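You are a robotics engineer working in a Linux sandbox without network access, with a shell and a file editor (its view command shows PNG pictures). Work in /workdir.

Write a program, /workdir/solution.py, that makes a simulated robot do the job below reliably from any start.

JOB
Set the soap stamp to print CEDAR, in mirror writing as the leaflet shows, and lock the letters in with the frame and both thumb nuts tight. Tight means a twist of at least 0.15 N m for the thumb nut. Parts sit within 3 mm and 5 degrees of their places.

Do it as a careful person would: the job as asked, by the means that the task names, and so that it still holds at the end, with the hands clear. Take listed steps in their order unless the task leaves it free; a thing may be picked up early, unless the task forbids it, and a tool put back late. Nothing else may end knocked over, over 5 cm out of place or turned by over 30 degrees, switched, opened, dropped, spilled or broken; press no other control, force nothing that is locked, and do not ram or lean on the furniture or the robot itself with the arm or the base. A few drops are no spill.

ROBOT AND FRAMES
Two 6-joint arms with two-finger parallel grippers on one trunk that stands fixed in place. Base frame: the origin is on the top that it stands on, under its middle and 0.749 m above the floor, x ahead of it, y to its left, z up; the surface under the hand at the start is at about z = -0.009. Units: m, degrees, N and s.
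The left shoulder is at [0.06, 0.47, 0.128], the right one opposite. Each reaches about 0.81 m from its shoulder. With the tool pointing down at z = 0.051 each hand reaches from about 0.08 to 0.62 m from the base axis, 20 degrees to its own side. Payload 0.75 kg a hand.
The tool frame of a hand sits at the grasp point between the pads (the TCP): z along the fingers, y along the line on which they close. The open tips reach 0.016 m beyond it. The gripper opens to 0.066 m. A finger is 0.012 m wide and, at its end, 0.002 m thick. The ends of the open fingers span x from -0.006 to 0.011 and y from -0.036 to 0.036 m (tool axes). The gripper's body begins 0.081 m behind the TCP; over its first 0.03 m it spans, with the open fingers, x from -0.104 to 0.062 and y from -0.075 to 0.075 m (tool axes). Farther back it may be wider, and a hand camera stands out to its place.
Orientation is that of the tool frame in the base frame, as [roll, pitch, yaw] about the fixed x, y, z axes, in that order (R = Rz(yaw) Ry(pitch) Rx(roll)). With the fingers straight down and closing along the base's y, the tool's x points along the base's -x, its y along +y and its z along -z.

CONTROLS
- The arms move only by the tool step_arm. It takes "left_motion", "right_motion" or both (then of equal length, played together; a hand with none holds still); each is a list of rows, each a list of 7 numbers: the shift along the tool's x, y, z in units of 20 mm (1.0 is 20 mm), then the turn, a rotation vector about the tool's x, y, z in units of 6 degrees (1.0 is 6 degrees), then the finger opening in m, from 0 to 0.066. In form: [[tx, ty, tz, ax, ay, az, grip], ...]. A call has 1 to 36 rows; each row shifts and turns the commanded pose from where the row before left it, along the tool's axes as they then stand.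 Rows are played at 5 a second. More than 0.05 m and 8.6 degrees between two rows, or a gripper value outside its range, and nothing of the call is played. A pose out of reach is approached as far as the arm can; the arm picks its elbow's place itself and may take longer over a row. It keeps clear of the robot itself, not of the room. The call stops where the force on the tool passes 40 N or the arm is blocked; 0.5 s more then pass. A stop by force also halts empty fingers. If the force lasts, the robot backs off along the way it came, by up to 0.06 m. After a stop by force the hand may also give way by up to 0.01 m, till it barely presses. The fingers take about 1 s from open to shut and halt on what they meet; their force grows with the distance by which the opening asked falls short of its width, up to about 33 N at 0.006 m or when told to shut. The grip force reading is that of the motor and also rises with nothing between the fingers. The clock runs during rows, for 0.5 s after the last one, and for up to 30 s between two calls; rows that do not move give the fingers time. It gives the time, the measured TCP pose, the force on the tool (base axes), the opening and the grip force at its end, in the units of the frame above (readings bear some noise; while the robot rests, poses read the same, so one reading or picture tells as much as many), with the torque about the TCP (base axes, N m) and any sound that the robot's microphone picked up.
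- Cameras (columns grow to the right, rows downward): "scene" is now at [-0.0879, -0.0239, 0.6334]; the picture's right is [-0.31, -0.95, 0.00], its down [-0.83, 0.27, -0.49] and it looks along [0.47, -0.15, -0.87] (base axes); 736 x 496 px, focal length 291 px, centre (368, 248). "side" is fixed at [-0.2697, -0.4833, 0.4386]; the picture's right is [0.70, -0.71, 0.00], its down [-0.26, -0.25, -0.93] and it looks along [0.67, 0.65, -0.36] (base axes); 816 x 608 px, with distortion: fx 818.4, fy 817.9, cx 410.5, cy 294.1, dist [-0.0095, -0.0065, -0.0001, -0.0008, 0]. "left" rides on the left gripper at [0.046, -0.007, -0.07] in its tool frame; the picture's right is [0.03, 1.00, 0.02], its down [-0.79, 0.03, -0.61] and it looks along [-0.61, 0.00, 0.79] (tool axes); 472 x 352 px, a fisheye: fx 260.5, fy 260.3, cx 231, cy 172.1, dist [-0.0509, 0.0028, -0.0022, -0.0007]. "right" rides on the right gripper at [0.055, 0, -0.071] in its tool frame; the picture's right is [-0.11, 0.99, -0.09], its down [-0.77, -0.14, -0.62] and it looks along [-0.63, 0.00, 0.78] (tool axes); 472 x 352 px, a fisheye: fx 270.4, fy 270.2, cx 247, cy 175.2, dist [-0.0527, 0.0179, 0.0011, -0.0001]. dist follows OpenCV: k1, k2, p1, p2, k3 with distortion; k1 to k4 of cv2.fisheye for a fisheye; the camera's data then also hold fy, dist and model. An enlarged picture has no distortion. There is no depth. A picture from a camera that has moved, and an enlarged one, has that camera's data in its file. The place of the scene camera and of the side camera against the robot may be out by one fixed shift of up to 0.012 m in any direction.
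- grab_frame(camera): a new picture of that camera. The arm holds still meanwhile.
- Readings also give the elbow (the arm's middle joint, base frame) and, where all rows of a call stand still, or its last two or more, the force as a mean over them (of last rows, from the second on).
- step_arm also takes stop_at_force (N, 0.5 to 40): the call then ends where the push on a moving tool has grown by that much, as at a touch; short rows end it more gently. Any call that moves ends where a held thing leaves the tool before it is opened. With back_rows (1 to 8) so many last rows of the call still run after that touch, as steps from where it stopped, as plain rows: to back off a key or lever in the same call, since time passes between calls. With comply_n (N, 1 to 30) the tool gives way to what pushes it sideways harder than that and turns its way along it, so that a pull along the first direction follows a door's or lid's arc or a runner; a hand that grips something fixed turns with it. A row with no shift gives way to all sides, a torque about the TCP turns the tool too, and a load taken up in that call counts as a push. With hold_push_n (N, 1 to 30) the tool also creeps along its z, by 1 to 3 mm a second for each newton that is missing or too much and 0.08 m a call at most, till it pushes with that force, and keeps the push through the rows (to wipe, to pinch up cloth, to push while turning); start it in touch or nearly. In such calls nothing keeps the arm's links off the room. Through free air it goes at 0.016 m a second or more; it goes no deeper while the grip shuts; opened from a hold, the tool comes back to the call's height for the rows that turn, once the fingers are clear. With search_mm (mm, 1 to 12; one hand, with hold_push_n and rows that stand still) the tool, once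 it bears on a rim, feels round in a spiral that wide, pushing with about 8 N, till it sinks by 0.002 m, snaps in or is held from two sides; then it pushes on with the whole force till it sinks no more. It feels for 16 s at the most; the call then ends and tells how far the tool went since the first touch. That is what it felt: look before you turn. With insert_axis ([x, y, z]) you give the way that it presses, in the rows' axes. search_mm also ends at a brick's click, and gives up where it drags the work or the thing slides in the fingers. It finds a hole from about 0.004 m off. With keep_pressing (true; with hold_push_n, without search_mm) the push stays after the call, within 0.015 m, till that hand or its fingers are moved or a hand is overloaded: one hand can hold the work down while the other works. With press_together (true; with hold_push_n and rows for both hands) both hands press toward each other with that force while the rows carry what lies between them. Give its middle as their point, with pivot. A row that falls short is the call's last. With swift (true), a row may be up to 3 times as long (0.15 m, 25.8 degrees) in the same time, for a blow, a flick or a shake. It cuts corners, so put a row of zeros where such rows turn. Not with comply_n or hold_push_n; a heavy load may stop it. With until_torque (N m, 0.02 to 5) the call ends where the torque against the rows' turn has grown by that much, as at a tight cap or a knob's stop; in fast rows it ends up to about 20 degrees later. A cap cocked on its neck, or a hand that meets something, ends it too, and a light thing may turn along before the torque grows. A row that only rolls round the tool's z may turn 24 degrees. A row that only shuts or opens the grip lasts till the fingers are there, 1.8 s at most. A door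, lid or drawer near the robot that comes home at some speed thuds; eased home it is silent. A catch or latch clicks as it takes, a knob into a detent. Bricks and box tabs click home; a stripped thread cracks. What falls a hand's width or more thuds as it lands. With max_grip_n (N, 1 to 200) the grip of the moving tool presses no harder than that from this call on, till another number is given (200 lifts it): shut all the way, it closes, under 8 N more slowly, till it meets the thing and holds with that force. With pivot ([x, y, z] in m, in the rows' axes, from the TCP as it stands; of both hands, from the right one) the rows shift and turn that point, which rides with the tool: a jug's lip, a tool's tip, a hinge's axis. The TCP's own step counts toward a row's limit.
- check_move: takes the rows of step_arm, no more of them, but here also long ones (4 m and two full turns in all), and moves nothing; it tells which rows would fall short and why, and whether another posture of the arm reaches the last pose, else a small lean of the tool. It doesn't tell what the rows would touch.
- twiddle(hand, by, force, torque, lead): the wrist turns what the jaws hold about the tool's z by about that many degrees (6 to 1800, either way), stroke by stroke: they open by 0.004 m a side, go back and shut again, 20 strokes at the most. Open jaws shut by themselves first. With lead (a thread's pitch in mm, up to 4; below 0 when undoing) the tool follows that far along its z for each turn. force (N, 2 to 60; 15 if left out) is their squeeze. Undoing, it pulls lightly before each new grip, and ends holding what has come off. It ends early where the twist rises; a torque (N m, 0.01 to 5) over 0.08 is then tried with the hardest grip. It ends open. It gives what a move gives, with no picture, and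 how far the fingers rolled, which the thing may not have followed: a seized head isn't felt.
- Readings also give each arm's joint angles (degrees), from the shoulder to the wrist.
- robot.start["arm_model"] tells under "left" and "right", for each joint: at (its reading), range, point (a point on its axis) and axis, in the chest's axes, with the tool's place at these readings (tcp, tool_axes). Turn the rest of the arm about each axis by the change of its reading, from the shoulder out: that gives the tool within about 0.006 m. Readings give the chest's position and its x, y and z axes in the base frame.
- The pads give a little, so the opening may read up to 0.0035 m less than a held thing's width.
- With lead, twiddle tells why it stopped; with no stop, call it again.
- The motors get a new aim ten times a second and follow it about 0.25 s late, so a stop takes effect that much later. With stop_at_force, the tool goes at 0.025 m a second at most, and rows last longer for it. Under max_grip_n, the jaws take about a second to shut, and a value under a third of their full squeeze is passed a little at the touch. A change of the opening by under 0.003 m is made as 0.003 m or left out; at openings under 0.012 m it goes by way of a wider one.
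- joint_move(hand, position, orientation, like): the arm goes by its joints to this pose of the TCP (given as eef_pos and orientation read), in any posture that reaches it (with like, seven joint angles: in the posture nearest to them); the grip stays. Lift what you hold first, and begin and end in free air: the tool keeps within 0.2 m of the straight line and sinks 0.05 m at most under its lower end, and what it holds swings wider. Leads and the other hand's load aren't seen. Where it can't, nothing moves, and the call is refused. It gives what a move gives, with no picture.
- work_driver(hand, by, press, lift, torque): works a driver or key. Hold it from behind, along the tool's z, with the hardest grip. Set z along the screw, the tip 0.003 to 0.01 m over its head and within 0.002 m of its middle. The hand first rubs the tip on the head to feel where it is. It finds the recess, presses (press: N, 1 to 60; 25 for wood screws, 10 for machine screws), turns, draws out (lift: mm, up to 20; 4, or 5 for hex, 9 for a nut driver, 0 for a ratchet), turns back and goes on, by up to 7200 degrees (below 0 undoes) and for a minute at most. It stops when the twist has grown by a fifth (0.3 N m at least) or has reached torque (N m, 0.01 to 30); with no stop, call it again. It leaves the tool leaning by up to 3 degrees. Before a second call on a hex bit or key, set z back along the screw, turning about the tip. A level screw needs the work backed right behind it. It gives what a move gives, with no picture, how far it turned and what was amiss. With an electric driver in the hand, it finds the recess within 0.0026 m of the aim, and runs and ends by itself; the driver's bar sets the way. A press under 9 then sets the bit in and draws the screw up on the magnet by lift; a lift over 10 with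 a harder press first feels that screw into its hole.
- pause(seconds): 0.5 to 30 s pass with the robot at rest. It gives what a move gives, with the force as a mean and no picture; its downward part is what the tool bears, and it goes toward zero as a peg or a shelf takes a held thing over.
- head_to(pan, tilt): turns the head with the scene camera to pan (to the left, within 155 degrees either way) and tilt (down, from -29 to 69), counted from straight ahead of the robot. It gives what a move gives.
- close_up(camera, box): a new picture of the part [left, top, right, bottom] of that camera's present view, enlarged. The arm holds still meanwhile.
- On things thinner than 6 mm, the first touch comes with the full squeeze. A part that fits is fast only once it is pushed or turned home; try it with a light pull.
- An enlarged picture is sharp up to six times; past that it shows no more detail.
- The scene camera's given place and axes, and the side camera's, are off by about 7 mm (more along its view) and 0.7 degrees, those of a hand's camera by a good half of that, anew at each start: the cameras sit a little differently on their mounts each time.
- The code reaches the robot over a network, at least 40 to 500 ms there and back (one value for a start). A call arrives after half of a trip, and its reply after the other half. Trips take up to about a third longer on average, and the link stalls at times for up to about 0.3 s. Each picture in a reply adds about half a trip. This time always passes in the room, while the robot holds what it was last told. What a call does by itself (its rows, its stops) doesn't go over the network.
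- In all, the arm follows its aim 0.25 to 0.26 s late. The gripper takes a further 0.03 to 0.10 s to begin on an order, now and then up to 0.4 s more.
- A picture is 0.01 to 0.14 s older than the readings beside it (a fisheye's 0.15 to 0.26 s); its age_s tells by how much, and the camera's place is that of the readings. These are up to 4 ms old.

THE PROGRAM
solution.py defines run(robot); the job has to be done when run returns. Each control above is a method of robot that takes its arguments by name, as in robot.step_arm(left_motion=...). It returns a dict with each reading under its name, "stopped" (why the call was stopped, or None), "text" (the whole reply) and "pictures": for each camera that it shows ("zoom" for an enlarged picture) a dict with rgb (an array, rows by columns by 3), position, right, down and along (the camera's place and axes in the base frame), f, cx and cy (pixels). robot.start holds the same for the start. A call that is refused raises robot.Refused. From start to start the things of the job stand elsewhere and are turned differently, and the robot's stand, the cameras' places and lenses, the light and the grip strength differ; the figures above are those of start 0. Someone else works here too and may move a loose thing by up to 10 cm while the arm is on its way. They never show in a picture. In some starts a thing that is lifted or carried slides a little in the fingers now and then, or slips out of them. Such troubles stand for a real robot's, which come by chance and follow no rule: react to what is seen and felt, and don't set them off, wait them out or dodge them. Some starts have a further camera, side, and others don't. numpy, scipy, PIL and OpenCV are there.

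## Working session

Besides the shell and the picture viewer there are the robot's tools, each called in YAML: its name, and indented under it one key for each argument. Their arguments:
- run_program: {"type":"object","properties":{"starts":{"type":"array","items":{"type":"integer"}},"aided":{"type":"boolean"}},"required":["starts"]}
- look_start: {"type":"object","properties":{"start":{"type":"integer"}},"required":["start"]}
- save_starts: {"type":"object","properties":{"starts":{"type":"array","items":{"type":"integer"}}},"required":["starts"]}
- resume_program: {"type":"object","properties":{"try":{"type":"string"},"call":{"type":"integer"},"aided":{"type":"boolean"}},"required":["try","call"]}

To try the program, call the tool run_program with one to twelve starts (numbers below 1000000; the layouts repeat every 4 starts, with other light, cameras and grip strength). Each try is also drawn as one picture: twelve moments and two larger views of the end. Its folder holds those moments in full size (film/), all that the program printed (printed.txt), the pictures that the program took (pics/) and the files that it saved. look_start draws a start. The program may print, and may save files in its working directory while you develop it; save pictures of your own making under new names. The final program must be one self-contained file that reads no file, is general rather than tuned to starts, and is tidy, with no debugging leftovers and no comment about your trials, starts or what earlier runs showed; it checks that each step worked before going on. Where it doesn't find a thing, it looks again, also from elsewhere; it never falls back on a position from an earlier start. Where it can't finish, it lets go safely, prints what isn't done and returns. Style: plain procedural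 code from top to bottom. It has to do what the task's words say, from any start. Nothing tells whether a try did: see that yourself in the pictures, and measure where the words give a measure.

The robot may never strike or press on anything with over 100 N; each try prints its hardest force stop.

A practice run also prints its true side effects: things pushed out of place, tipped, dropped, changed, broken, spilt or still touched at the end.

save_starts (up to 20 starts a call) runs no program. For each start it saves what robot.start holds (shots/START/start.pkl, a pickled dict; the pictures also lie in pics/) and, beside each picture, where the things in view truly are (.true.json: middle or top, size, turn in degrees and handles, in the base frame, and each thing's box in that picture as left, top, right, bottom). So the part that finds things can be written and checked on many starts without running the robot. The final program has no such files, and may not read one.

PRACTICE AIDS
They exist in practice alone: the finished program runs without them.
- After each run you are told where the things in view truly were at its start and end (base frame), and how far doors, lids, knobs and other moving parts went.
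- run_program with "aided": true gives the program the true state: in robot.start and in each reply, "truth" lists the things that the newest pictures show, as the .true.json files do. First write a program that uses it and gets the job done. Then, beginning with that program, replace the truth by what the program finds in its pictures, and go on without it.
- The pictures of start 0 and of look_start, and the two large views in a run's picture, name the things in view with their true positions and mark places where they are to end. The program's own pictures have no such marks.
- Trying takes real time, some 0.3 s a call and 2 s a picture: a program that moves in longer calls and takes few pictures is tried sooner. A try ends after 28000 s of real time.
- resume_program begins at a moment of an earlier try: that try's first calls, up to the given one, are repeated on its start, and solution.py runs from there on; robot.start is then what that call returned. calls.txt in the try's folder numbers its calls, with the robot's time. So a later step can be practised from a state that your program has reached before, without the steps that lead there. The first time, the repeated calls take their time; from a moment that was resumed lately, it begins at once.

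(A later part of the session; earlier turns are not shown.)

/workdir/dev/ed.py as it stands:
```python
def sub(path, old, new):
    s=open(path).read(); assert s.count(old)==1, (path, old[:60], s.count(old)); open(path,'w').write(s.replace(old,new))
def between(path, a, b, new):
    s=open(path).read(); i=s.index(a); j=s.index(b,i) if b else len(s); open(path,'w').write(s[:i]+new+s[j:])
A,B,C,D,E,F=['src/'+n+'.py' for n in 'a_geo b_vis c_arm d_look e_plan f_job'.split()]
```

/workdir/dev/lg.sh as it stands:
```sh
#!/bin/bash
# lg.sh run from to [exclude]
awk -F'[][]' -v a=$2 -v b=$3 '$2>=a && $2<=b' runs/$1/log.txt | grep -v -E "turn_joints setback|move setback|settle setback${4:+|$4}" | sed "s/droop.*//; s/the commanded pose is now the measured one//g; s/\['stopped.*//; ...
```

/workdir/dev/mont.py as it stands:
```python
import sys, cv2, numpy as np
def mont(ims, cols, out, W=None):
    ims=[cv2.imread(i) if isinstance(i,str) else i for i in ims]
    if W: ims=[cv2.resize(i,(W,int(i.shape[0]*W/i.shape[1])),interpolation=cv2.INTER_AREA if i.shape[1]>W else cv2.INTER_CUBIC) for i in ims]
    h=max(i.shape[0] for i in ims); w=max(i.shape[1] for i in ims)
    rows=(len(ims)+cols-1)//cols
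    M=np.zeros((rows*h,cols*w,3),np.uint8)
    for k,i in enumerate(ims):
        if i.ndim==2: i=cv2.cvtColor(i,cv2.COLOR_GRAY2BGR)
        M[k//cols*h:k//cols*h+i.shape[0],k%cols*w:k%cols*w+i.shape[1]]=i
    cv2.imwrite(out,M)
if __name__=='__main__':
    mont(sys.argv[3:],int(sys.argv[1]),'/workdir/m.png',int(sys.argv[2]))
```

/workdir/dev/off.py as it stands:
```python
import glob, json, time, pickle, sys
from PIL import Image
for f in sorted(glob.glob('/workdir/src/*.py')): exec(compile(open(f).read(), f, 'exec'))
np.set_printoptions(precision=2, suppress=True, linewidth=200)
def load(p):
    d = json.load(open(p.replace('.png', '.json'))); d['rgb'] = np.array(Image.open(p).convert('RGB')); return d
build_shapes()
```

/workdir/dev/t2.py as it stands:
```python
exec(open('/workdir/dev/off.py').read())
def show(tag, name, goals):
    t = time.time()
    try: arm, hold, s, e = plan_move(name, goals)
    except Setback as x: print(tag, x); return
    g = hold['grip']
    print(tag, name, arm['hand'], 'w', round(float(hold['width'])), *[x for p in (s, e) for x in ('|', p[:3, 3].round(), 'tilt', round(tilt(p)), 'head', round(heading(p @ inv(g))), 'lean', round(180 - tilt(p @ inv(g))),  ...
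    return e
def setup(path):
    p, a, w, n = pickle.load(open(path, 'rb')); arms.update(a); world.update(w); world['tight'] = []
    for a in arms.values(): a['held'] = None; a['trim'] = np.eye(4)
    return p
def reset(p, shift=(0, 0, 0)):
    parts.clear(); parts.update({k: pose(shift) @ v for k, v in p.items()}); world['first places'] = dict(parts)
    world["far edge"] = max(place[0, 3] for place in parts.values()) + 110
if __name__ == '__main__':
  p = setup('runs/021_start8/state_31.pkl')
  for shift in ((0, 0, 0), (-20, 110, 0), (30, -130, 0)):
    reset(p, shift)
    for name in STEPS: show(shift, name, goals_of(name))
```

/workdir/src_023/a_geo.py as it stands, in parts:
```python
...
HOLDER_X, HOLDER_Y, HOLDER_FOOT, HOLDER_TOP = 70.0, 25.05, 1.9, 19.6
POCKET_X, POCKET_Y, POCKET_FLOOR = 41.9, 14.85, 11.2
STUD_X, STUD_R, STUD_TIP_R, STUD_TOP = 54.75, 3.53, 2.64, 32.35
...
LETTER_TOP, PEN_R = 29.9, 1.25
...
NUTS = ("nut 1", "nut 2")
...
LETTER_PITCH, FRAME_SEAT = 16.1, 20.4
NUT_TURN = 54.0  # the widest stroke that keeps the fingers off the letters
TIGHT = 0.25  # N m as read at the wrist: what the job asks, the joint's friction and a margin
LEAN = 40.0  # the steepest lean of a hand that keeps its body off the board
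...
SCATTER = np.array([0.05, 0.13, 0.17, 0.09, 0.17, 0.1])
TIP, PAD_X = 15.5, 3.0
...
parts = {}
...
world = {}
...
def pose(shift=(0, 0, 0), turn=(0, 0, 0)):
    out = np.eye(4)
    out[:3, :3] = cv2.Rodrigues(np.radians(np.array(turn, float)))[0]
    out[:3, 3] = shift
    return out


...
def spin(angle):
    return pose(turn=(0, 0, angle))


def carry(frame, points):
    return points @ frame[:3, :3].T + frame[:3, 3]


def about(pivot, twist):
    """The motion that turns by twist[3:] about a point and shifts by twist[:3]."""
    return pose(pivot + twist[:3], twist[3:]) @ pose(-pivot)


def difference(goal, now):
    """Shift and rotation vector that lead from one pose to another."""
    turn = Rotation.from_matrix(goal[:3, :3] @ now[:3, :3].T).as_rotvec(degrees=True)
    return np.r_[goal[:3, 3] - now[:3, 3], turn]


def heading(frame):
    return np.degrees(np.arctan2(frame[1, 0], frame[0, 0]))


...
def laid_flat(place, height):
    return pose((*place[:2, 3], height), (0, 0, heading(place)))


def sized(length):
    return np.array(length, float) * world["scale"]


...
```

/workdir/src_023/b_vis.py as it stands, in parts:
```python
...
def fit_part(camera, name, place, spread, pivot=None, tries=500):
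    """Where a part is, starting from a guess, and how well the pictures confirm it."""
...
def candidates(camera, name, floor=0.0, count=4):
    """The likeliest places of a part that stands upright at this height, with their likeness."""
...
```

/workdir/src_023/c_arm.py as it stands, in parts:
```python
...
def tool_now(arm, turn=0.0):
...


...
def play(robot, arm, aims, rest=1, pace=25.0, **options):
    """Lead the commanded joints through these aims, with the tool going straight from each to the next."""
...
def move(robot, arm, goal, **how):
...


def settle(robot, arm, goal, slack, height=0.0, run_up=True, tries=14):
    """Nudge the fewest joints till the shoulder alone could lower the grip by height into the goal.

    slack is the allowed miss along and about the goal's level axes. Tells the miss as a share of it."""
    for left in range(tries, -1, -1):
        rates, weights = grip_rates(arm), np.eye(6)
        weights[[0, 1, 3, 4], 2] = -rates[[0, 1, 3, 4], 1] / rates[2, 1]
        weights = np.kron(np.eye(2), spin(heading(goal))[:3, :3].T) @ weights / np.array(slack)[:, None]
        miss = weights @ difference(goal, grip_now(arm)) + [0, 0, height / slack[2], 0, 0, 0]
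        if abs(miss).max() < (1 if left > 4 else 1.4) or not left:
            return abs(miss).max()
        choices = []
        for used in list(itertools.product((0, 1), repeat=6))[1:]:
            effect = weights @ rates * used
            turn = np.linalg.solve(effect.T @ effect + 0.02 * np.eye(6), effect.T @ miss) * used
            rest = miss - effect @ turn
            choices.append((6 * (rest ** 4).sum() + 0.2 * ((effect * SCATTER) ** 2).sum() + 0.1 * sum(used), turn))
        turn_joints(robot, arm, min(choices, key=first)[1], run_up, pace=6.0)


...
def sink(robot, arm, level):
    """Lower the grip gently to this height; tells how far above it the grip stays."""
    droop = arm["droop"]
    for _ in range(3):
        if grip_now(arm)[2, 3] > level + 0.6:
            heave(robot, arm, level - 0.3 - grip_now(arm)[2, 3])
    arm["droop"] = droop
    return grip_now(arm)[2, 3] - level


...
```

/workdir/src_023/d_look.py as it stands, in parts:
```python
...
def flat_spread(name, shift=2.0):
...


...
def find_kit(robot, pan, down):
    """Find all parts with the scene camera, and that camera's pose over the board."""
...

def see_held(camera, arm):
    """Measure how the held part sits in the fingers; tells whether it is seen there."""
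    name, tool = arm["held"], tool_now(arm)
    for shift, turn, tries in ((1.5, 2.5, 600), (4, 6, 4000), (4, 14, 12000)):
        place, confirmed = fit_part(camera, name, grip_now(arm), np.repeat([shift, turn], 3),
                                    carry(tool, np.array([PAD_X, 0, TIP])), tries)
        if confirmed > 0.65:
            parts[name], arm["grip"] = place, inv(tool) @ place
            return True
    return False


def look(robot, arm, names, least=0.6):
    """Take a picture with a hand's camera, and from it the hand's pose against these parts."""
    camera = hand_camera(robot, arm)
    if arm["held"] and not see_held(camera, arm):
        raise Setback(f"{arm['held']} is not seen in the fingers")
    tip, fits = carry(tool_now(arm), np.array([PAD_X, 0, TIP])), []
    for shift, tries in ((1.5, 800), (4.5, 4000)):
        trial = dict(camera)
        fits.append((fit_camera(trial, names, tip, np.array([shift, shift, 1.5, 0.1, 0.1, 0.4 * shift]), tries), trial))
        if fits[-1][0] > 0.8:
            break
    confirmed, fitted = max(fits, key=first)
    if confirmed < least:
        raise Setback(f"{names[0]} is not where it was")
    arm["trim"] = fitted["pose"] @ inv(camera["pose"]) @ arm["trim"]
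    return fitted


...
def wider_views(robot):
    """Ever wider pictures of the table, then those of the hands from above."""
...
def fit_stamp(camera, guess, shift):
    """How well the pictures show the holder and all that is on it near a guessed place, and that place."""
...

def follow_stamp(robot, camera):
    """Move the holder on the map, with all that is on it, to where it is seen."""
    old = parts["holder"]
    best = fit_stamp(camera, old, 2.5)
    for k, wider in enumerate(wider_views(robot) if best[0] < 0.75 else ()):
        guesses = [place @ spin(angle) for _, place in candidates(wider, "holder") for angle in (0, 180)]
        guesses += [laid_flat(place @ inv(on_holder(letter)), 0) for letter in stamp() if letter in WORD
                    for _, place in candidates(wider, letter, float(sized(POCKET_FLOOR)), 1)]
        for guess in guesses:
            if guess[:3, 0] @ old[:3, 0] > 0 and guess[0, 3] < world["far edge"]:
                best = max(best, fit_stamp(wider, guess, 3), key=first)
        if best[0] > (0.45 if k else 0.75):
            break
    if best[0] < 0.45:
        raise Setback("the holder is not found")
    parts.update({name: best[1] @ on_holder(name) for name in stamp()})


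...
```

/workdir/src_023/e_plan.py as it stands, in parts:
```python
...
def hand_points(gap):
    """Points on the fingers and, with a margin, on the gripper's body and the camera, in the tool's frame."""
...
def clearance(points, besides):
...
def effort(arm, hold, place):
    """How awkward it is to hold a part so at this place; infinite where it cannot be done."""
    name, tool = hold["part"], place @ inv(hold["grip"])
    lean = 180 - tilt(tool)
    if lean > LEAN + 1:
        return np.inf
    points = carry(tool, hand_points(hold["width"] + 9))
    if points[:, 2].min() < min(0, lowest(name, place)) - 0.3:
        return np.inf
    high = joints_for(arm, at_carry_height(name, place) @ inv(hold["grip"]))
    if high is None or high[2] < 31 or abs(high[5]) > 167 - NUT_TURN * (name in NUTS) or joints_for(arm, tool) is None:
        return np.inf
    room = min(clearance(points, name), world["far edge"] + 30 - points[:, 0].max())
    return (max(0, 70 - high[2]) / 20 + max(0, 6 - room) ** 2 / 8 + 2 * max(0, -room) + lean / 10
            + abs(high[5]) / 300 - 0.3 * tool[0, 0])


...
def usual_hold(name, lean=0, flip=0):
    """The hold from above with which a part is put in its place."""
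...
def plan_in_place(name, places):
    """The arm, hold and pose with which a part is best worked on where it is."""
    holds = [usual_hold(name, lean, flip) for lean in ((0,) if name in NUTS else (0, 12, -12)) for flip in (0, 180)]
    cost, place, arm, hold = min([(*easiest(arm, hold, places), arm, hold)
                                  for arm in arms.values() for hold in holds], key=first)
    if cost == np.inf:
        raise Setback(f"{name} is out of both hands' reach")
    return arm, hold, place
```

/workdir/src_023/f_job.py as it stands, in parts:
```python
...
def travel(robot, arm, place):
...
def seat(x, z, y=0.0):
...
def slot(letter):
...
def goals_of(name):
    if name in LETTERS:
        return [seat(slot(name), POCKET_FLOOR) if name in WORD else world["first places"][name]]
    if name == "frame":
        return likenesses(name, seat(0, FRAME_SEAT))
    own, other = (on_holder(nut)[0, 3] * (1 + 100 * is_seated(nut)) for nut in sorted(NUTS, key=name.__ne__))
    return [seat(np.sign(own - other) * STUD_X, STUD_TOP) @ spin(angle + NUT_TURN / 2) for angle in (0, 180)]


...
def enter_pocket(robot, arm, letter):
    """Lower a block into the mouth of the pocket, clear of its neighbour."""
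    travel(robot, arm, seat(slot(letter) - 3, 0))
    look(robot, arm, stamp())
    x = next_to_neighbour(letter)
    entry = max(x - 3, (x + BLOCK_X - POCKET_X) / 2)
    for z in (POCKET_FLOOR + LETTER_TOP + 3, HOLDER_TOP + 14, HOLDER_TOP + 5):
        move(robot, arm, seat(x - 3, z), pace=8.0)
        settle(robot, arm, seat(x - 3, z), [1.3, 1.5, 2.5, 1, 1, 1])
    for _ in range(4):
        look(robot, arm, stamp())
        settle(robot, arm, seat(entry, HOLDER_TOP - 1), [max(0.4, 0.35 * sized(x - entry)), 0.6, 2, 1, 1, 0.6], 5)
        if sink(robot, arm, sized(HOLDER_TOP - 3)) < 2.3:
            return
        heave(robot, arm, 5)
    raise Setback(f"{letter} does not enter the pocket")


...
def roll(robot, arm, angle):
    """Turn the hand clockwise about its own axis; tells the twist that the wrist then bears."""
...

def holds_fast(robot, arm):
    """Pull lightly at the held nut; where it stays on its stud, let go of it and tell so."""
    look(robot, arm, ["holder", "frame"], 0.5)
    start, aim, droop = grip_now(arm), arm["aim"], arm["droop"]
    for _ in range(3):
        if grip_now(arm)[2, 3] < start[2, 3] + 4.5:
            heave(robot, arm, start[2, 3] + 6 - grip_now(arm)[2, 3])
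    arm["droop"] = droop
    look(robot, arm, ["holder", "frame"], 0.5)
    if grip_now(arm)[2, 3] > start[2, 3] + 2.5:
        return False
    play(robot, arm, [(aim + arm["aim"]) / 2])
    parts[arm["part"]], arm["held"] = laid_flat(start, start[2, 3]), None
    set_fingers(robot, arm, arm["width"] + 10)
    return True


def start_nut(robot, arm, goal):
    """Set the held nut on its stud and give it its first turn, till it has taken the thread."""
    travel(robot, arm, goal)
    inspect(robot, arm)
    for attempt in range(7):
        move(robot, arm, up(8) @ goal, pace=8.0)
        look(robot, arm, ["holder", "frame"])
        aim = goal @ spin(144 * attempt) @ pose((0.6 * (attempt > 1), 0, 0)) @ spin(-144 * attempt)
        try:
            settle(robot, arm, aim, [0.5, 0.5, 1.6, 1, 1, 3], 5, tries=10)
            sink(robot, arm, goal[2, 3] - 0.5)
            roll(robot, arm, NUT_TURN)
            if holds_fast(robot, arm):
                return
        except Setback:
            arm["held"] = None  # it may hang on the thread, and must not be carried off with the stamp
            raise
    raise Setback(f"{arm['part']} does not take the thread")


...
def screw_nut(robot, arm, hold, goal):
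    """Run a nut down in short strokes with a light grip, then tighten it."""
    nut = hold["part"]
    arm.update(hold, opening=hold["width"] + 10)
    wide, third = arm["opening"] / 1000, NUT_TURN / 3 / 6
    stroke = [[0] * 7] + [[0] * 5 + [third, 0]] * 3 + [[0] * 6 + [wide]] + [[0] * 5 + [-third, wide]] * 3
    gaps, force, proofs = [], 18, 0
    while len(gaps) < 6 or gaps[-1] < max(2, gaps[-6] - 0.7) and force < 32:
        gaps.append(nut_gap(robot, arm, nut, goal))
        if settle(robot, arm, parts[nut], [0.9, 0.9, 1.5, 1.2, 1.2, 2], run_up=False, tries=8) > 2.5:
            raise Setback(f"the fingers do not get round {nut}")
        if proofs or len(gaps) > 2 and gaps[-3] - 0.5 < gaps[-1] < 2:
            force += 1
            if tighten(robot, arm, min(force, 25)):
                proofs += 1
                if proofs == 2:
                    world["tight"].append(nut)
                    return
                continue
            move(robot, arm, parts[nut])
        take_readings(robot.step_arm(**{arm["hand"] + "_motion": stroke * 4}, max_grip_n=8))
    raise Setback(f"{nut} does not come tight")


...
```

```bash
cd /workdir && for s in 20 21 22 23 24 25 26 27; do echo -n "$s: "; grep -E "DONE|do_step setback|   stamp" runs/023_start$s/log.txt | sed -E 's/^\[[0-9]+\] +//; s/DONE (.*) (True|False) [0-9]+/\1/; s/do_step setback.*/SB/; s/stamp //; s/  */ /g' | tr '\n' ' ' ; echo; done; dev/lg.sh 023_start21 280 330 "move|roll" | cut -c1-150
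```

```text
20: 0.97 [-0.05 0.03 0.01] C 0.95 [-0.03 -0.01 -0.01] E 0.95 [ 0.08 0.01 -0.01] D 0.94 [-0.02 -0.03 -0. ] A 0.92 [ 0.05 -0.03 0.01] R 0.9 [0.19 0.06 0.01] frame 0.96 [ 0.1 -0.11 -0.06] nut 1 0.89 [0.12 0.01 0.11] nut 2 0.89 [-0.06 -0.09 -0.11] 
21: 0.98 [-0.03 -0.01 0.01] C 0.96 [0.18 0.05 0.01] E 0.88 [-0.03 -0.01 -0.02] D 0.95 [ 0.04 -0. 0. ] A 0.93 [ 0.09 -0. 0.02] R 0.93 [0.1 0.03 0. ] frame 0.95 [ 0.11 -0.08 -0.13] nut 1 0.9 [ 0.14 3.1 -2.38] nut 2 0.73 [-0.54 -1.18 -0.95] 0.84 [-1.92 -1.16 -0.94] 0.84 [-1.92 -1.16 -0.94] 0.84 [-1.92 -1.16 -0.94] 0.84 [-1.92 -1.16 -0.94] 0.84 [-1.92 -1.16 -0.94] 
22: 0.99 [-0.01 0.04 0.01] C 0.98 [-0.04 0.02 -0.01] E 0.97 [ 0.16 -0.02 -0.02] D 0.89 [ 0.09 -0.02 -0. ] A 0.95 [ 0.15 -0.02 0.01] R 0.86 [ 0.38 -0.06 0. ] frame 0.91 [ 0.03 -0.19 -0.19] nut 1 0.88 [ 0.35 -0.61 -0.26] nut 2 0.92 [-0.07 -0.06 0.19] 
23: 0.99 [-0.02 0.04 0. ] C 0.95 [ 0.06 -0. -0.01] E 0.94 [-0.06 -0.03 -0.03] D 0.96 [ 0.09 -0.01 0.01] A 0.92 [ 0.14 -0.01 0.02] R 0.92 [-0.08 0. -0.02] frame 0.87 [-0.86 -0.29 0.01] nut 1 0.89 [ 0.85 0.31 -0.12] SB 0.88 [-0.16 -0.01 -0. ] nut 2 0.9 [-0.04 -0.78 -1.03] 
24: 0.99 [-0.04 0.02 0. ] C 0.97 [-0.06 0. -0.01] E 0.96 [ 0.1 -0.01 -0.01] D 0.95 [-0.01 -0.03 -0. ] A 0.91 [0.01 0. 0.02] R 0.92 [0.25 0.01 0.02] frame 0.96 [-0.08 -0.26 0.11] nut 1 0.92 [-0.05 -0.19 0.24] nut 2 0.92 [ 0.1 -0.12 -0.13] 
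25: 0.98 [-0. 0. -0.] C 0.96 [ 0.03 0.05 -0. ] E 0.95 [ 0.06 0.04 -0. ] SB 0.77 [ 0.56 -0.06 0.03] 0.78 [-0.01 -0. -0. ] D 0.84 [ 0.01 -0.03 -0.02] A 0.75 [-0.03 -0.02 -0. ] C 0.79 [-0.39 0.05 0. ] R 0.79 [1.24 0.1 0. ] frame 0.88 [-0.12 -0.14 0.03] nut 1 0.85 [ 0.31 0.4 -0.35] nut 2 0.69 [-2.27 -2.76 -1.11] 0.73 [-2.36 -2.74 -1.11] 0.73 [-2.36 -2.74 -1.11] 0.73 [-2.37 -2.74 -1.11] 0.73 [-2.37 -2.74 -1.11] 0.23 [-264.63 -265.74 -88.21] 0.71 [-2.23 -2.78 -1.11] 0.71 [-2.24 -2.78 -1.11] 
26: 0.99 [-0.01 0.01 0. ] C 0.94 [-0.04 0.01 -0.01] E 0.9 [-0.07 -0.04 -0.02] D 0.88 [ 0.09 -0.01 0.02] SB 0.87 [-0.01 0. -0. ] A 0.77 [-0.65 -0.02 -0.01] R 0.9 [ 0.46 -0.03 0. ] frame 0.94 [-0.13 -0.14 -0. ] SB 0.94 [-0.01 -0.01 -0.01] nut 1 0.94 [ 0.4 0.04 -0. ] nut 2 0.9 [-0.13 -0.05 0.05] 
27: 0.99 [-0.03 0.05 0.01] C 0.93 [ 0.14 0. -0.01] E 0.95 [-0.12 -0.02 -0.03] D 0.8 [ 0.75 -0.04 -0.02] D 0.91 [-0.59 0.04 0.02] A 0.95 [-0.01 -0.03 0.01] SB 0.95 [ 0.79 0.06 -0.01] 0.95 [-0.01 -0. -0.01] SB 0.91 [1.75 0.12 0. ] 0.91 [ 0. -0. 0.] R 0.91 [-0. 0. -0.] R 0.96 [1.23 0.29 0.03] frame 0.92 [-0.45 -0.25 0.1 ] nut 1 0.94 [ 0.01 -0.01 -0.02] nut 2 0.88 [-0.33 0.14 0.13] 
[280] grip True [ 0.05 0.04 0.01 0.13 -0.55 0.57]
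[280] look holder 0.99 trim [-0.42 -0.49 0.67 -0.15 0.08 -0.32] held 0.99 [-53.39 2.54 41.84 -0.24 -0.69 27.29]
[289] settle 9 calls 1.35 [-1. -0.18 7.16 -0.43 1.27 -0.05]
[290] sink 1 0.32 [-55.52 0.22 33.12 0.23 -0.44 26.81] [-5.3, 6.9, 3.8]
[292] grip True [ 0.97 -0.07 0.23 -0.2 -0.17 0.58]
[292] look holder 1.0 trim [-0.11 -0.52 0.88 -0.07 0.03 -0.39] held 0.94 [-56.54 0.2 33.18 0.61 -0.12 -26.44]
[296] grip True [ 1.21 0.31 -0.25 2.61 -2.65 -0.81]
[296] look holder 0.83 trim [-0.61 0.85 -3.88 -0.32 0.08 -0.77] held 0.93 [-56.39 -0. 33.3 -0.73 2.1 -28.47]
[298] fingers 34.7 gap 34.8 0.0
[298] HOLDS True [1.0, -3.6, -0.4]
[299] look holder 0.97 trim [-1.04 -0.13 0.51 -0.4 0.08 0.07]
[299] NUT gap 6.75 0.92 [-56.95 0.12 32.94] hand [ -1.88 1.15 5.31 -1.03 1.47 -53.8 ]
[301] settle 2 calls 0.76 [ 0.39 0.72 -0.52 0.17 0.1 -0.47]
[303] look holder 0.89 trim [-1.56 0.03 0.37 -0.44 0.16 0.37]
[303] NUT gap 6.17 0.95 [-56.94 -0.03 32.36] hand [-0.49 -0.03 1.5 0.14 0.24 0.25]
[303] settle 0 calls 1.0 [-0.49 -0.03 1.5 0.14 0.24 0.25]
[305] look holder 0.89 trim [-2.97 0.07 0.55 -0.54 0.25 1.06]
[305] NUT gap 5.91 0.93 [-57.07 -0.07 32.11] hand [-0.71 1.06 2.46 0.32 0.32 0.73]
[306] settle 1 calls 0.9 [ 0.04 0.28 -1.35 0.25 -0.22 0.62]
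[308] look holder 0.9 trim [-2.97 0.3 0.32 -0.59 0.38 1.12]
[308] NUT gap 5.22 0.94 [-57.02 0.04 31.41] hand [ 0.21 -1.24 -1.11 0.18 -0.44 0.38]
[312] settle 4 calls 0.83 [-0.39 -0.71 -0.34 -0.34 -0.13 0.06]
[314] look holder 0.89 trim [-2.85 0.35 0.64 -0.54 0.52 1.06]
[314] NUT gap 4.8 0.94 [-57.05 0.05 30.99] hand [ 1.03 -0.1 -2.35 0.05 -0.81 -0.14]
[316] settle 2 calls 0.26 [-0.07 0.24 -0.18 0.08 -0.33 0.07]
[318] look holder 0.88 trim [-2.94 0.08 0.79 -0.55 0.64 1.17]
[318] NUT gap 4.26 0.92 [-57.01 0.12 30.45] hand [-0.24 0.47 -0.2 0.21 -0.21 0.05]
[318] settle 0 calls 0.5 [-0.24 0.47 -0.2 0.21 -0.21 0.05]
[320] look holder 0.88 trim [-4.18 0.31 0.61 -0.51 0.71 1.71]
[320] NUT gap 3.9 0.94 [-57.12 0.06 30.09] hand [ 0.03 0.47 0.07 0.14 -0.17 0.56]
[320] settle 0 calls 0.53 [ 0.03 0.47 0.07 0.14 -0.17 0.56]
[322] look holder 0.92 trim [-4.24 0.37 0.88 -0.5 0.76 1.63]
[322] NUT gap 3.11 0.95 [-57. 0.15 29.3 ] hand [ 0.48 1.42 1.05 0.32 -0.27 0.78]
[323] settle 1 calls 0.81 [-0.51 -0.11 -0.89 -0.04 -0.19 0.36]
[325] look holder 0.89 trim [-4.37 0.38 0.88 -0.5 0.84 1.77]
[325] NUT gap 2.88 0.98 [-57.12 0.1 29.07] hand [-1.2 -0.27 -2.97 -0.05 -0.31 -0.03]
[327] settle 2 calls 0.73 [-0.43 -0.45 -0.93 -0.04 -0.3 0.17]
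[329] look holder 0.91 trim [-4.41 0.5 0.78 -0.52 0.96 1.74]
[329] NUT gap 2.05 0.95 [-57.01 0.24 28.24] hand [-0.26 0.45 -2.23 0.22 -0.5 -0.11]
```

```bash
cd /workdir && cat > dev/an10.py <<'EOF'
import pickle, glob, numpy as np
np.set_printoptions(precision=2, suppress=True, linewidth=200)
rows = []
for f in sorted(glob.glob('runs/02[13]_start*/joints.pkl')):
    R = pickle.load(open(f, 'rb'))
    for hand in ('left', 'right'):
        rs = [r for r in R if r[1] == hand]
        for a, b in zip(rs, rs[1:]):
            if b[0] - a[0] > 2: continue
            rows.append((b[2], b[4] - a[4], b[4] - b[3], a[5], b[4]))
T, M, O, Dr, Q = map(np.array, zip(*rows))
BAND = np.array([0.14, 0.75, 0.3, 0.22, 0.38, 0.12])
for j in range(5):
    print('joint', j)
    for lo, hi in ((-200, -8), (-8, -3), (-3, -1.2), (-1.2, -0.5), (-0.5, -0.2), (-0.2, -0.01), (0.01, 0.2), (0.2, 0.5), (0.5, 1.2), (1.2, 3), (3, 8), (8, 200)):
        k = (T[:, j] > lo) & (T[:, j] <= hi)
        if k.sum() < 10: continue
        e = M[k, j] - T[k, j]; mad = lambda x: 1.48 * np.median(abs(x - np.median(x)))
        print(f'  {lo:6} {hi:6} n {k.sum():4} off {np.median(O[k, j]):5.2f} ({mad(O[k, j]):.2f})  err {np.median(e):5.2f} ({mad(e):.2f})')
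EOF
python3 dev/an10.py
```

```text
joint 0
    -200     -8 n   71 off  0.13 (0.13)  err -0.04 (0.16)
      -8     -3 n   40 off  0.09 (0.12)  err -0.04 (0.10)
    -1.2   -0.5 n   27 off  0.14 (0.11)  err -0.02 (0.13)
    -0.5   -0.2 n  129 off  0.18 (0.10)  err -0.01 (0.12)
    -0.2  -0.01 n  614 off  0.14 (0.09)  err -0.01 (0.08)
    0.01    0.2 n  666 off -0.14 (0.08)  err  0.00 (0.09)
     0.2    0.5 n  191 off -0.21 (0.17)  err -0.06 (0.19)
     0.5    1.2 n   22 off -0.18 (0.12)  err -0.04 (0.14)
       3      8 n   23 off -0.11 (0.11)  err  0.04 (0.08)
       8    200 n  126 off -0.08 (0.13)  err  0.07 (0.15)
joint 1
    -200     -8 n  113 off  1.83 (0.30)  err -0.22 (0.26)
      -8     -3 n   56 off  1.76 (0.34)  err -0.16 (0.11)
      -3   -1.2 n  382 off  1.76 (0.31)  err -0.03 (0.20)
    -1.2   -0.5 n  455 off  2.02 (0.40)  err  0.08 (0.27)
    -0.5   -0.2 n  324 off  2.15 (0.41)  err  0.08 (0.29)
    -0.2  -0.01 n  226 off  1.98 (0.31)  err  0.03 (0.15)
    0.01    0.2 n  279 off  0.39 (0.23)  err -0.02 (0.17)
     0.2    0.5 n  541 off  0.30 (0.24)  err -0.09 (0.22)
     0.5    1.2 n  492 off  0.30 (0.20)  err -0.08 (0.22)
     1.2      3 n  191 off  0.22 (0.15)  err -0.06 (0.15)
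       3      8 n   83 off  0.24 (0.16)  err -0.04 (0.20)
       8    200 n  120 off  0.30 (0.20)  err  0.09 (0.32)
joint 2
    -200     -8 n  121 off  0.96 (0.37)  err  0.17 (0.39)
      -8     -3 n  195 off  0.92 (0.31)  err  0.09 (0.33)
      -3   -1.2 n  459 off  0.85 (0.27)  err  0.06 (0.26)
    -1.2   -0.5 n  259 off  0.85 (0.20)  err  0.12 (0.29)
    -0.5   -0.2 n  100 off  0.84 (0.27)  err  0.04 (0.25)
    -0.2  -0.01 n   46 off  0.77 (0.21)  err -0.05 (0.19)
    0.01    0.2 n   40 off  0.17 (0.21)  err -0.02 (0.16)
     0.2    0.5 n  158 off  0.13 (0.27)  err  0.02 (0.25)
     0.5    1.2 n  293 off  0.03 (0.26)  err -0.11 (0.28)
     1.2      3 n  327 off  0.04 (0.27)  err -0.18 (0.28)
       3      8 n  151 off  0.08 (0.25)  err -0.18 (0.26)
       8    200 n  117 off -0.03 (0.21)  err -0.25 (0.32)
joint 3
      -3   -1.2 n   15 off  0.14 (0.09)  err  0.01 (0.20)
    -1.2   -0.5 n   81 off  0.18 (0.14)  err -0.04 (0.18)
    -0.5   -0.2 n  401 off  0.12 (0.14)  err -0.13 (0.16)
    -0.2  -0.01 n  676 off  0.11 (0.14)  err -0.11 (0.16)
    0.01    0.2 n  637 off -0.16 (0.15)  err  0.11 (0.16)
     0.2    0.5 n  420 off -0.17 (0.16)  err  0.13 (0.17)
     0.5    1.2 n   89 off -0.21 (0.15)  err  0.10 (0.16)
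     1.2      3 n   18 off -0.26 (0.16)  err  0.02 (0.15)
joint 4
    -200     -8 n   85 off  0.24 (0.19)  err -0.14 (0.36)
      -8     -3 n  210 off  0.17 (0.26)  err -0.11 (0.30)
      -3   -1.2 n  441 off  0.19 (0.26)  err -0.11 (0.31)
    -1.2   -0.5 n  277 off  0.24 (0.23)  err -0.12 (0.26)
    -0.5   -0.2 n  385 off  0.29 (0.27)  err -0.18 (0.27)
    -0.2  -0.01 n  182 off  0.30 (0.30)  err -0.08 (0.28)
    0.01    0.2 n  120 off -0.20 (0.24)  err  0.21 (0.28)
     0.2    0.5 n  313 off -0.20 (0.23)  err  0.27 (0.28)
     0.5    1.2 n  137 off -0.23 (0.18)  err  0.22 (0.27)
     1.2      3 n  543 off -0.15 (0.25)  err  0.18 (0.30)
       3      8 n  279 off -0.17 (0.25)  err  0.06 (0.28)
       8    200 n  166 off -0.19 (0.26)  err  0.08 (0.31)
```

```bash
cd /workdir && cat > dev/an11.py <<'EOF'
import pickle, glob, re, sys, numpy as np
np.set_printoptions(precision=2, suppress=True, linewidth=200)
out = []; N = []
for f in sorted(glob.glob(f'runs/{sys.argv[1]}_start*/joints.pkl')):
    R = {r[0]: r for r in pickle.load(open(f, 'rb'))}; keys = np.array(sorted(R))
    L = open(f.replace('joints.pkl', 'log.txt')).read().split('\n'); part = ''
    for i, l in enumerate(L):
        if 'PLAN' in l or 'INPLACE' in l: part = l.split()[2]
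        m = re.match(r'\[(\d+)\] settle (\d+) calls ([\d.]+)', l)
        if not m: continue
        n, c, miss = int(m[1]), int(m[2]), float(m[3]); N.append((c, miss))
        if c < 1 or n > keys[-1]: continue
        d0 = R[keys[keys <= n - c][-1]][5]
        dev = np.max([abs(R[k][5] - d0) for k in keys[(keys > n - c) & (keys <= n)]], 0)
        out.append((dev, f[9:16], n, c, miss, part, L[i + 1][:30]))
D = np.array([o[0] for o in out]); N = np.array(N)
print(len(N), 'settles; mean calls', N[:, 0].mean(), 'share >1', (N[:, 1] > 1).mean(), '>1.4', (N[:, 1] > 1.4).mean())
for p in (50, 90, 97, 99): print(p, np.percentile(D, p, 0))
if len(sys.argv) > 2:
  for o in out:
    if (o[0] > [0.45, 0.8, 0.9, 0.6, 0.9, 0.9]).any(): print(*o)
EOF
python3 dev/an11.py 023 1
```

```text
751 settles; mean calls 1.7163781624500665 share >1 0.0559254327563249 >1.4 0.006657789613848202
50 [0.02 0.06 0.04 0.07 0.18 0.1 ]
90 [0.1  0.35 0.34 0.22 0.39 0.24]
97 [0.17 0.96 0.54 0.27 0.61 0.34]
99 [0.43 1.15 0.66 0.34 0.7  0.41]
[0.06 1.03 0.16 0.07 0.14 0.09] start20 307 3 0.96 nut [309] look holder 0.98 trim [-
[0.04 1.29 0.43 0.1  0.72 0.14] start20 454 3 0.81 nut [456] look holder 0.99 trim [-
[0.18 1.04 0.35 0.08 0.35 0.27] start21 407 3 0.33 nut [409] look holder 0.86 trim [-
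[0.11 1.33 0.31 0.18 0.3  0.11] start22 291 6 0.21 nut [293] look holder 0.94 trim [ 
[0.05 1.03 0.25 0.13 0.18 0.2 ] start22 407 8 1.83 nut [409] look holder 0.96 trim [ 
[0.04 0.98 0.21 0.15 0.14 0.16] start23 334 2 0.58 nut [336] look holder 0.93 trim [-
[0.04 1.11 0.26 0.14 0.22 0.19] start23 492 2 0.81 nut [494] look holder 0.98 trim [ 
[0.05 0.48 0.84 0.17 0.91 0.22] start24 185 5 0.56 A [186] sink 1 0.28 [-18.33  -0.
[0.11 1.12 0.21 0.04 0.43 0.14] start24 312 3 0.28 nut [314] look holder 0.92 trim [-
[0.07 1.09 0.15 0.05 0.63 0.1 ] start24 427 5 0.64 nut [429] look holder 0.91 trim [-
[1.46 0.49 0.43 0.77 0.31 0.34] start25 139 10 1.11 D [140] move [-1.    1.82  1.25 
[0.66 0.35 0.51 0.17 0.6  0.35] start25 306 10 1.39 R [307] sink 1 -0.07 [-31.84   0
[0.04 0.83 0.37 0.24 0.31 0.33] start25 517 3 0.7 nut [519] look holder 0.96 trim [ 
[0.04 0.96 0.13 0.06 0.15 0.29] start26 339 4 1.02 nut [341] look holder 0.96 trim [ 
[0.01 0.98 0.34 0.07 0.62 0.17] start26 480 3 0.58 nut [482] look holder 0.98 trim [-
[0.4  0.52 0.88 0.15 1.23 0.57] start27 70 10 1.25 C [71] sink 1 0.46 [37.07  0.01 
[1.56 1.27 0.52 0.53 0.53 0.41] start27 277 12 1.35 R [278] move [-4.39  2.12 -3.3  
[0.   1.21 0.31 0.23 0.44 0.06] start27 285 7 0.9 R [286]    grip False [-0.87  0.
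[1.57 1.13 0.77 0.76 0.37 0.41] start27 338 14 1.6 R [339] move [-2.56  2.64  0.59 
[0.35 1.38 0.36 0.33 0.62 0.89] start27 360 6 0.55 R [363] sink 3 1.86 [-37.66   0.
[0.99 0.31 0.53 0.61 0.66 0.15] start27 467 14 3.15 R [470] sink 3 1.4 [-36.31  -0.3
[0.15 0.85 0.54 0.26 0.95 0.41] start27 482 11 0.92 R [485] sink 3 1.16 [-36.06   0.
[0.04 0.87 0.29 0.21 0.61 0.14] start27 568 3 0.61 nut [570] look holder 0.93 trim [-
[0.07 1.15 0.27 0.12 0.14 0.23] start27 679 3 0.71 nut [681] look holder 0.99 trim [-
```

```bash
cd /workdir && grep -h "held" runs/023_start*/log.txt | awk '{for(i=1;i<=NF;i++) if($i=="held") print $(i+1)}' | sort -n | head -20 | tr '\n' ' '; echo; cat > dev/t4.py <<'EOF'
__name__ = 'x'
exec(open('/workdir/dev/t2.py').read())
for s in (20, 21):
    f = sorted(glob.glob(f'runs/023_start{s}/state_*.pkl'), key=lambda x: int(x.split('_')[-1][:-4]))[-1]
    p = setup(f); reset(p)
    nut = 'nut 2'
    for a in (0, 180):
        mid = laid_flat(seat(STUD_X, 0), parts[nut][2, 3]) @ spin(a); hold = usual_hold(nut)
        print(s, a, [round(min(clearance(carry(mid @ spin(sg * t / 2) @ inv(hold['grip']), hand_points(hold['width'] + g)), nut) for sg in (1, -1) for g in (0, 2.5, 5, 7.5, 10)), 1) for t in (72, 66, 60, 54, 48, 42, 36, 30)])
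EOF
python3 dev/t4.py | sed 's/np.float64//g'; grep -h "PLAN nut" runs/023_start2[0-3]/log.txt | cut -c1-200
```

```text
thing thing 0.68 0.68 0.7 0.71 0.75 0.75 0.76 0.78 0.78 0.78 0.79 0.79 0.8 0.81 0.81 0.81 0.81 0.82 
20 0 [(0.6), (1.3), (2.0), (2.7), (3.5), (4.3), (5.0), (5.8)]
20 180 [(-1.2), (-0.4), (0.2), (0.4), (1.1), (1.7), (2.4), (3.2)]
21 0 [(0.3), (0.8), (1.4), (1.9), (2.5), (3.2), (3.8), (4.0)]
21 180 [(-1.6), (-1.0), (-0.4), (0.2), (0.3), (0.7), (1.2), (1.8)]
[272] PLAN nut 1 left goals 2 w 28.0 from [408.82 161.29   0.  ] tilt 0 head 40 lean 0 to [294.4   94.5   37.69] tilt 0 head 101 lean 0
[420] PLAN nut 2 right goals 2 w 28.0 from [ 355.23 -150.54    0.  ] tilt 0 head -60 lean 0 to [258.58 -28.08  37.69] tilt 0 head -79 lean 0
[266] PLAN nut 1 left goals 2 w 24.7 from [340.84 286.5    0.  ] tilt 0 head 40 lean 0 to [250.18 186.25  33.29] tilt 0 head 109 lean 0
[369] PLAN nut 2 left goals 2 w 24.7 from [397.78  16.07   0.  ] tilt 0 head 20 lean 0 to [235.2   74.47  33.29] tilt 0 head 107 lean 0
[256] PLAN nut 1 right goals 2 w 28.0 from [384.63 -39.89   0.  ] tilt 0 head -40 lean 0 to [241.86  17.53  37.76] tilt 0 head -51 lean 0
[362] PLAN nut 2 left goals 2 w 28.0 from [346.18 237.72   0.  ] tilt 0 head 40 lean 0 to [215.8  142.3   37.76] tilt 0 head 128 lean 0
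[295] PLAN nut 1 left goals 2 w 28.2 from [439.06 134.84   0.  ] tilt 0 head 40 lean 0 to [319.6   54.73  38.01] tilt 0 head 107 lean 0
[427] PLAN nut 2 right goals 2 w 28.2 from [ 406.09 -164.1     0.  ] tilt 0 head -40 lean 0 to [298.25 -73.02  38.01] tilt 0 head -73 lean 0
[442] PLAN nut 2 right goals 2 w 28.2 from [ 384.82 -258.03    0.  ] tilt 0 head -40 lean 0 to [298.26 -72.86  38.01] tilt 0 head -73 lean 0
```

```bash
cd /workdir && python3 - <<'EOF'
exec(open('dev/ed.py').read())
sub(A, '''NUT_TURN = 54.0  # the widest stroke that keeps the fingers off the letters
''', '''STROKES = (54, 36)  # turns of a nut that keep the fingers off the letters, with the camera outside and inside
''')
sub(A, 'BAND = np.array([0.14, 0.75, 0.3, 0.22, 0.38, 0.12])', 'BAND = np.array([0.14, 0.78, 0.38, 0.17, 0.28, 0.12])')
sub(E, 'abs(high[5]) > 167 - NUT_TURN * (name in NUTS) or', 'abs(high[5]) > (113 if name in NUTS else 167) or')
sub(E, '''    holds = [usual_hold(name, lean, flip) for lean in ((0,) if name in NUTS else (0, 12, -12)) for flip in (0, 180)]
''', '''    holds = [usual_hold(name, lean, flip) for lean in (0, 12, -12) for flip in (0, 180)][:1 if name in NUTS else 6]
''')
sub(F, '''    return [seat(np.sign(own - other) * STUD_X, STUD_TOP) @ spin(angle + NUT_TURN / 2) for angle in (0, 180)]
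''', '''    stud = parts["holder"] @ spin(180 * (own < other)) @ pose(sized((STUD_X, 0, STUD_TOP)))
    return [stud @ spin(side + turn / 2) for side, turn in zip((0, 180), STROKES)]
''')
sub(C, '''    for left in range(tries, -1, -1):
''', '''    droop = arm["droop"]
    for left in range(tries, -1, -1):
''')
sub(C, '''        if abs(miss).max() < (1 if left > 4 else 1.4) or not left:
            return abs(miss).max()
''', '''        hindered = (abs(arm["droop"] - droop) > 0.25 + 5 * SCATTER).any()
        if hindered:
            arm["droop"] = droop
            play(robot, arm, [arm["joints"] - droop])
        if hindered or abs(miss).max() < (1 if left > 4 else 1.4) or not left:
            return abs(miss).max()
''')
sub(C, '''    slack is the allowed miss along and about the goal's level axes. Tells the miss as a share of it."""''',
'''    slack is the allowed miss along and about the goal's level axes. Tells the miss as a share of it. Where a
    joint does not follow, something is in the way, and the arm eases off."""''')
between(D, 'def see_held(', 'def look(', '''def see_held(camera, arm):
    """Measure how the held part sits in the fingers; tells whether it is seen there and has not swung round."""
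    name, grip, tool, pad = arm["held"], arm["grip"], tool_now(arm), np.array([PAD_X, 0, TIP - 2])
    best = (0.65, None)
    for shift, turn, tries, swings in ((1.5, 2.5, 600, [0]), (4, 6, 4000, [0]), (3, 5, 2000, range(-45, 46, 15))):
        for swing in swings if best[0] < 0.77 else ():
            guess = tool @ about(pad, swing * np.eye(6)[4]) @ grip
            fit = fit_part(camera, name, guess, np.repeat([shift, turn], 3), carry(tool, pad), tries)
            best = max(best, fit[::-1], key=first)
    if best[1] is None:
        return False
    parts[name], arm["grip"] = best[1], inv(tool) @ best[1]
    return norm(difference(arm["grip"], grip)[3:]) < 12


''')
sub(D, '''f"{arm['held']} is not seen in the fingers"''', '''f"{arm['held']} does not sit right in the fingers"''')
sub(D, '''    best = fit_stamp(camera, old, 2.5)
    for k, wider in enumerate(wider_views(robot) if best[0] < 0.75 else ()):''', '''    best = max((fit_stamp(camera, old, shift) for shift in (1.5, 4)), key=first)
    for k, wider in enumerate(wider_views(robot) if best[0] < 0.7 else ()):''')
sub(D, '(0.45 if k else 0.75)', '(0.45 if k else 0.7)')
sub(F, '''    travel(robot, arm, seat(slot(letter) - 3, 0))''', '''    travel(robot, arm, seat(slot(letter) - 7, 0))''')
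sub(F, '''    for z in (POCKET_FLOOR + LETTER_TOP + 3, HOLDER_TOP + 14, HOLDER_TOP + 5):
        move(robot, arm, seat(x - 3, z), pace=8.0)
        settle(robot, arm, seat(x - 3, z), [1.3, 1.5, 2.5, 1, 1, 1])
''', '''    for apart, z in ((7, POCKET_FLOOR + LETTER_TOP + 3), (7, HOLDER_TOP + 14), (5, HOLDER_TOP + 6)):
        move(robot, arm, seat(x - apart, z), pace=8.0)
        settle(robot, arm, seat(x - apart, z), [1.5, 1.5, 2.5, 1, 1, 1], tries=6)
''')
sub(F, '''def holds_fast(''', '''def stroke_from(goal):
    """How far the hand may turn a nut from this pose."""
    return 2 * (heading(inv(parts["holder"]) @ goal) % 180)


def holds_fast(''')
sub(F, '''            roll(robot, arm, NUT_TURN)
''', '''            roll(robot, arm, stroke_from(goal) / max(1, norm(arm["grip"][:2, 3]) / 2))
''')
sub(F, '''    wide, third = arm["opening"] / 1000, NUT_TURN / 3 / 6
    stroke = [[0] * 7] + [[0] * 5 + [third, 0]] * 3 + [[0] * 6 + [wide]] + [[0] * 5 + [-third, wide]] * 3
    gaps, force, proofs = [], 18, 0
''', '''    wide, rows = arm["opening"] / 1000, round(stroke_from(goal) / 18)
    stroke = [[0] * 7] + [[0] * 5 + [3, 0]] * rows + [[0] * 6 + [wide]] + [[0] * 5 + [-3, wide]] * rows
    gaps, force, proofs, anchor = [], 18, 0, inv(arm["trim"]) @ goal
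''')
sub(F, '''        if settle(robot, arm, parts[nut], [0.9, 0.9, 1.5, 1.2, 1.2, 2], run_up=False, tries=8) > 2.5:''',
'''        crept = (inv(goal) @ arm["trim"] @ anchor)[1, 3]  # the holder creeps after fingers that close off centre
        aim = parts[nut] @ pose((0, np.clip(0.4 * crept, -0.7, 0.7), 0))
        if settle(robot, arm, aim, [0.9, 0.8, 1.5, 1.2, 1.2, 2], run_up=False, tries=8) > 2.5:''')
sub(F, 'stroke * 4}', 'stroke * (12 // rows)}')
EOF
python3 dev/lint.py | grep -v "unused local"; ls runs/023_start21/pics | grep png | head -24 | tr '\n' ' '
```

```text
unused globals set()
1869 lines
000_left.png 000_right.png 000_scene.png 000_side.png 006_scene.png 007_zoom.png 008_zoom.png 009_zoom.png 010_zoom.png 012_zoom.png 016_scene.png 017_zoom.png 018_zoom.png 019_zoom.png 021_zoom.png 022_zoom.png 025_zoom.png 027_zoom.png 030_zoom.png 033_zoom.png 037_zoom.png 040_zoom.png 043_zoom.png 046_zoom.png 
```

```bash
cd /workdir && python3 dev/mont.py 2 700 runs/023_start21/pics/{008,009,010,012}_zoom.png; head -10 runs/023_start21/log.txt | tail -1 | cut -c100-400
```

```text
L', 'M'] [1.6, 1.65, 1.65, 1.7, 1.77, 1.63, 1.77, 0.0, 1.65, 1.69, 1.72, 1.58, 1.68, 1.64, 1.75, 1.77, 1.71, 1.74, 1.47, 1.62, 1.74, 1.73] 90
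```

View /workdir/m.png

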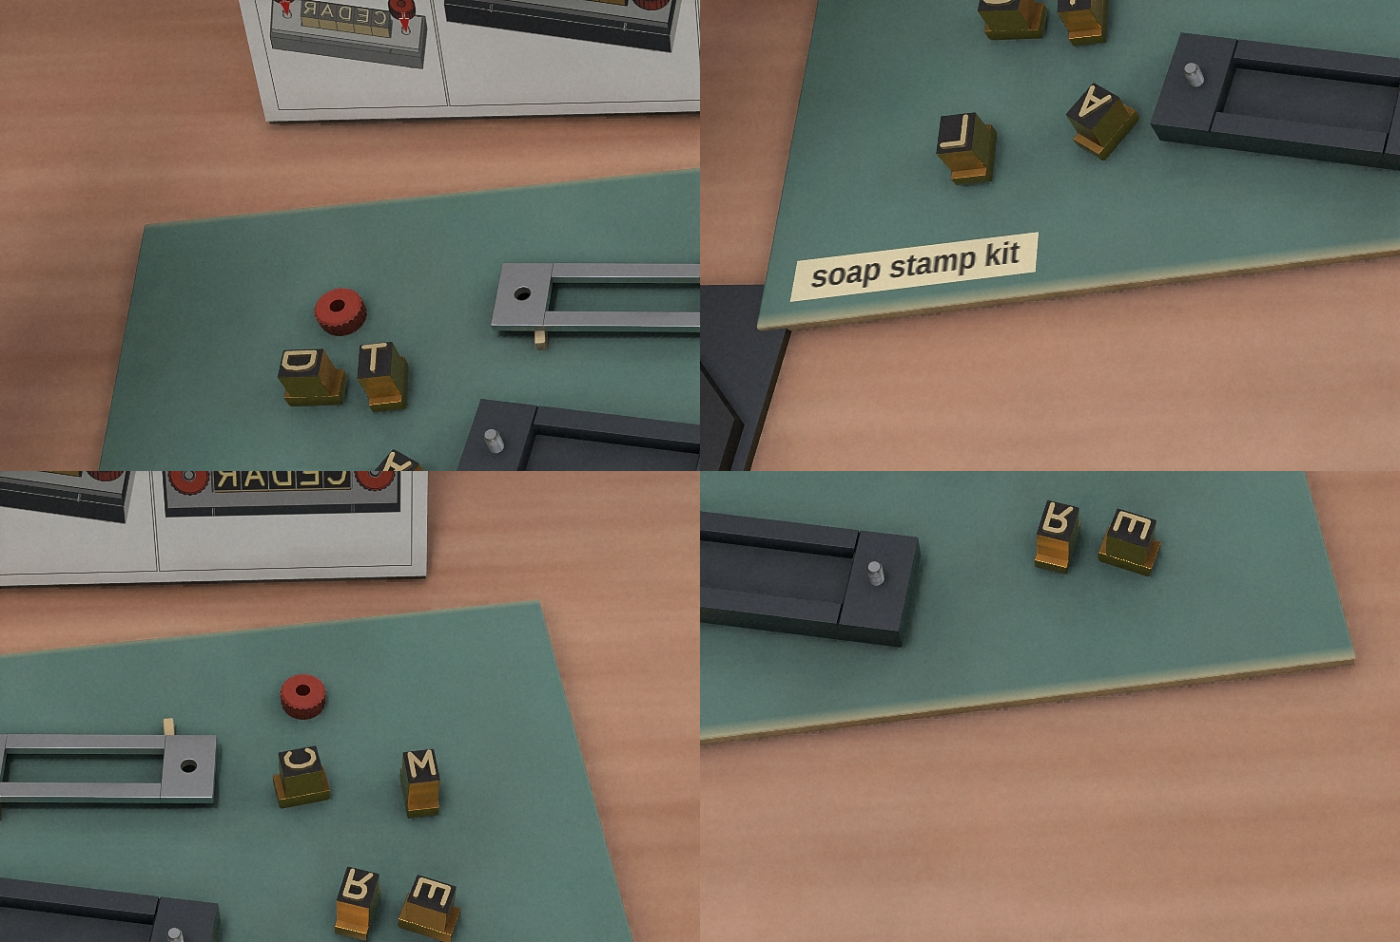

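```bash
cd /workdir && cat > dev/t5.py <<'EOF'
exec(open('/workdir/dev/off.py').read())
class Fake:
    def __init__(s, d, files): s.files = [f'{d}/pics/{f}.png' for f in files]
    def head_to(s, **k): pass
    def pause(s, **k): pass
    def grab_frame(s, **k): return {'pictures': {'scene': load(s.files.pop(0))}}
    def close_up(s, **k): return {'pictures': {'zoom': load(s.files.pop(0))}}
take_readings = lambda r: r
_d = discover
def discover(camera, name, floor=0.0):
    r = _d(camera, name, floor)
    if name in 'RE': print(name, round(r[0], 2), world['scale'], [(round(float(s), 2), p[:2, 3].round(), round(heading(p)), round(fit_part(camera, name, p, flat_spread(name, 2.5))[1], 2)) for s, p in candidates(camera, name, floor, 3)])
    return r
for fs in (['006_scene', '007_zoom', '008_zoom', '009_zoom', '010_zoom', '012_zoom'], ['016_scene', '017_zoom', '018_zoom', '019_zoom', '021_zoom', '022_zoom']):
    print(find_kit(Fake('runs/023_start21', fs), 0, 0), difference(parts['R'], np.eye(4)) if 'R' in parts else None)
EOF
python3 dev/t5.py
```

```text
E 1.77 1.0263566986524202 [(0.81, array([258., -47.]), -20, 0.96)]
R 0.0 1.0263566986524202 [(0.49, array([258., -12.]), -20, 0.39)]
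False None
E 1.77 1.026375458171167 [(0.8, array([260., -49.]), -20, 0.97)]
R 1.47 1.026375458171167 [(0.54, array([263., -12.]), 80, 0.93)]
True [261.55 -12.76   0.     0.     0.    74.27]
```

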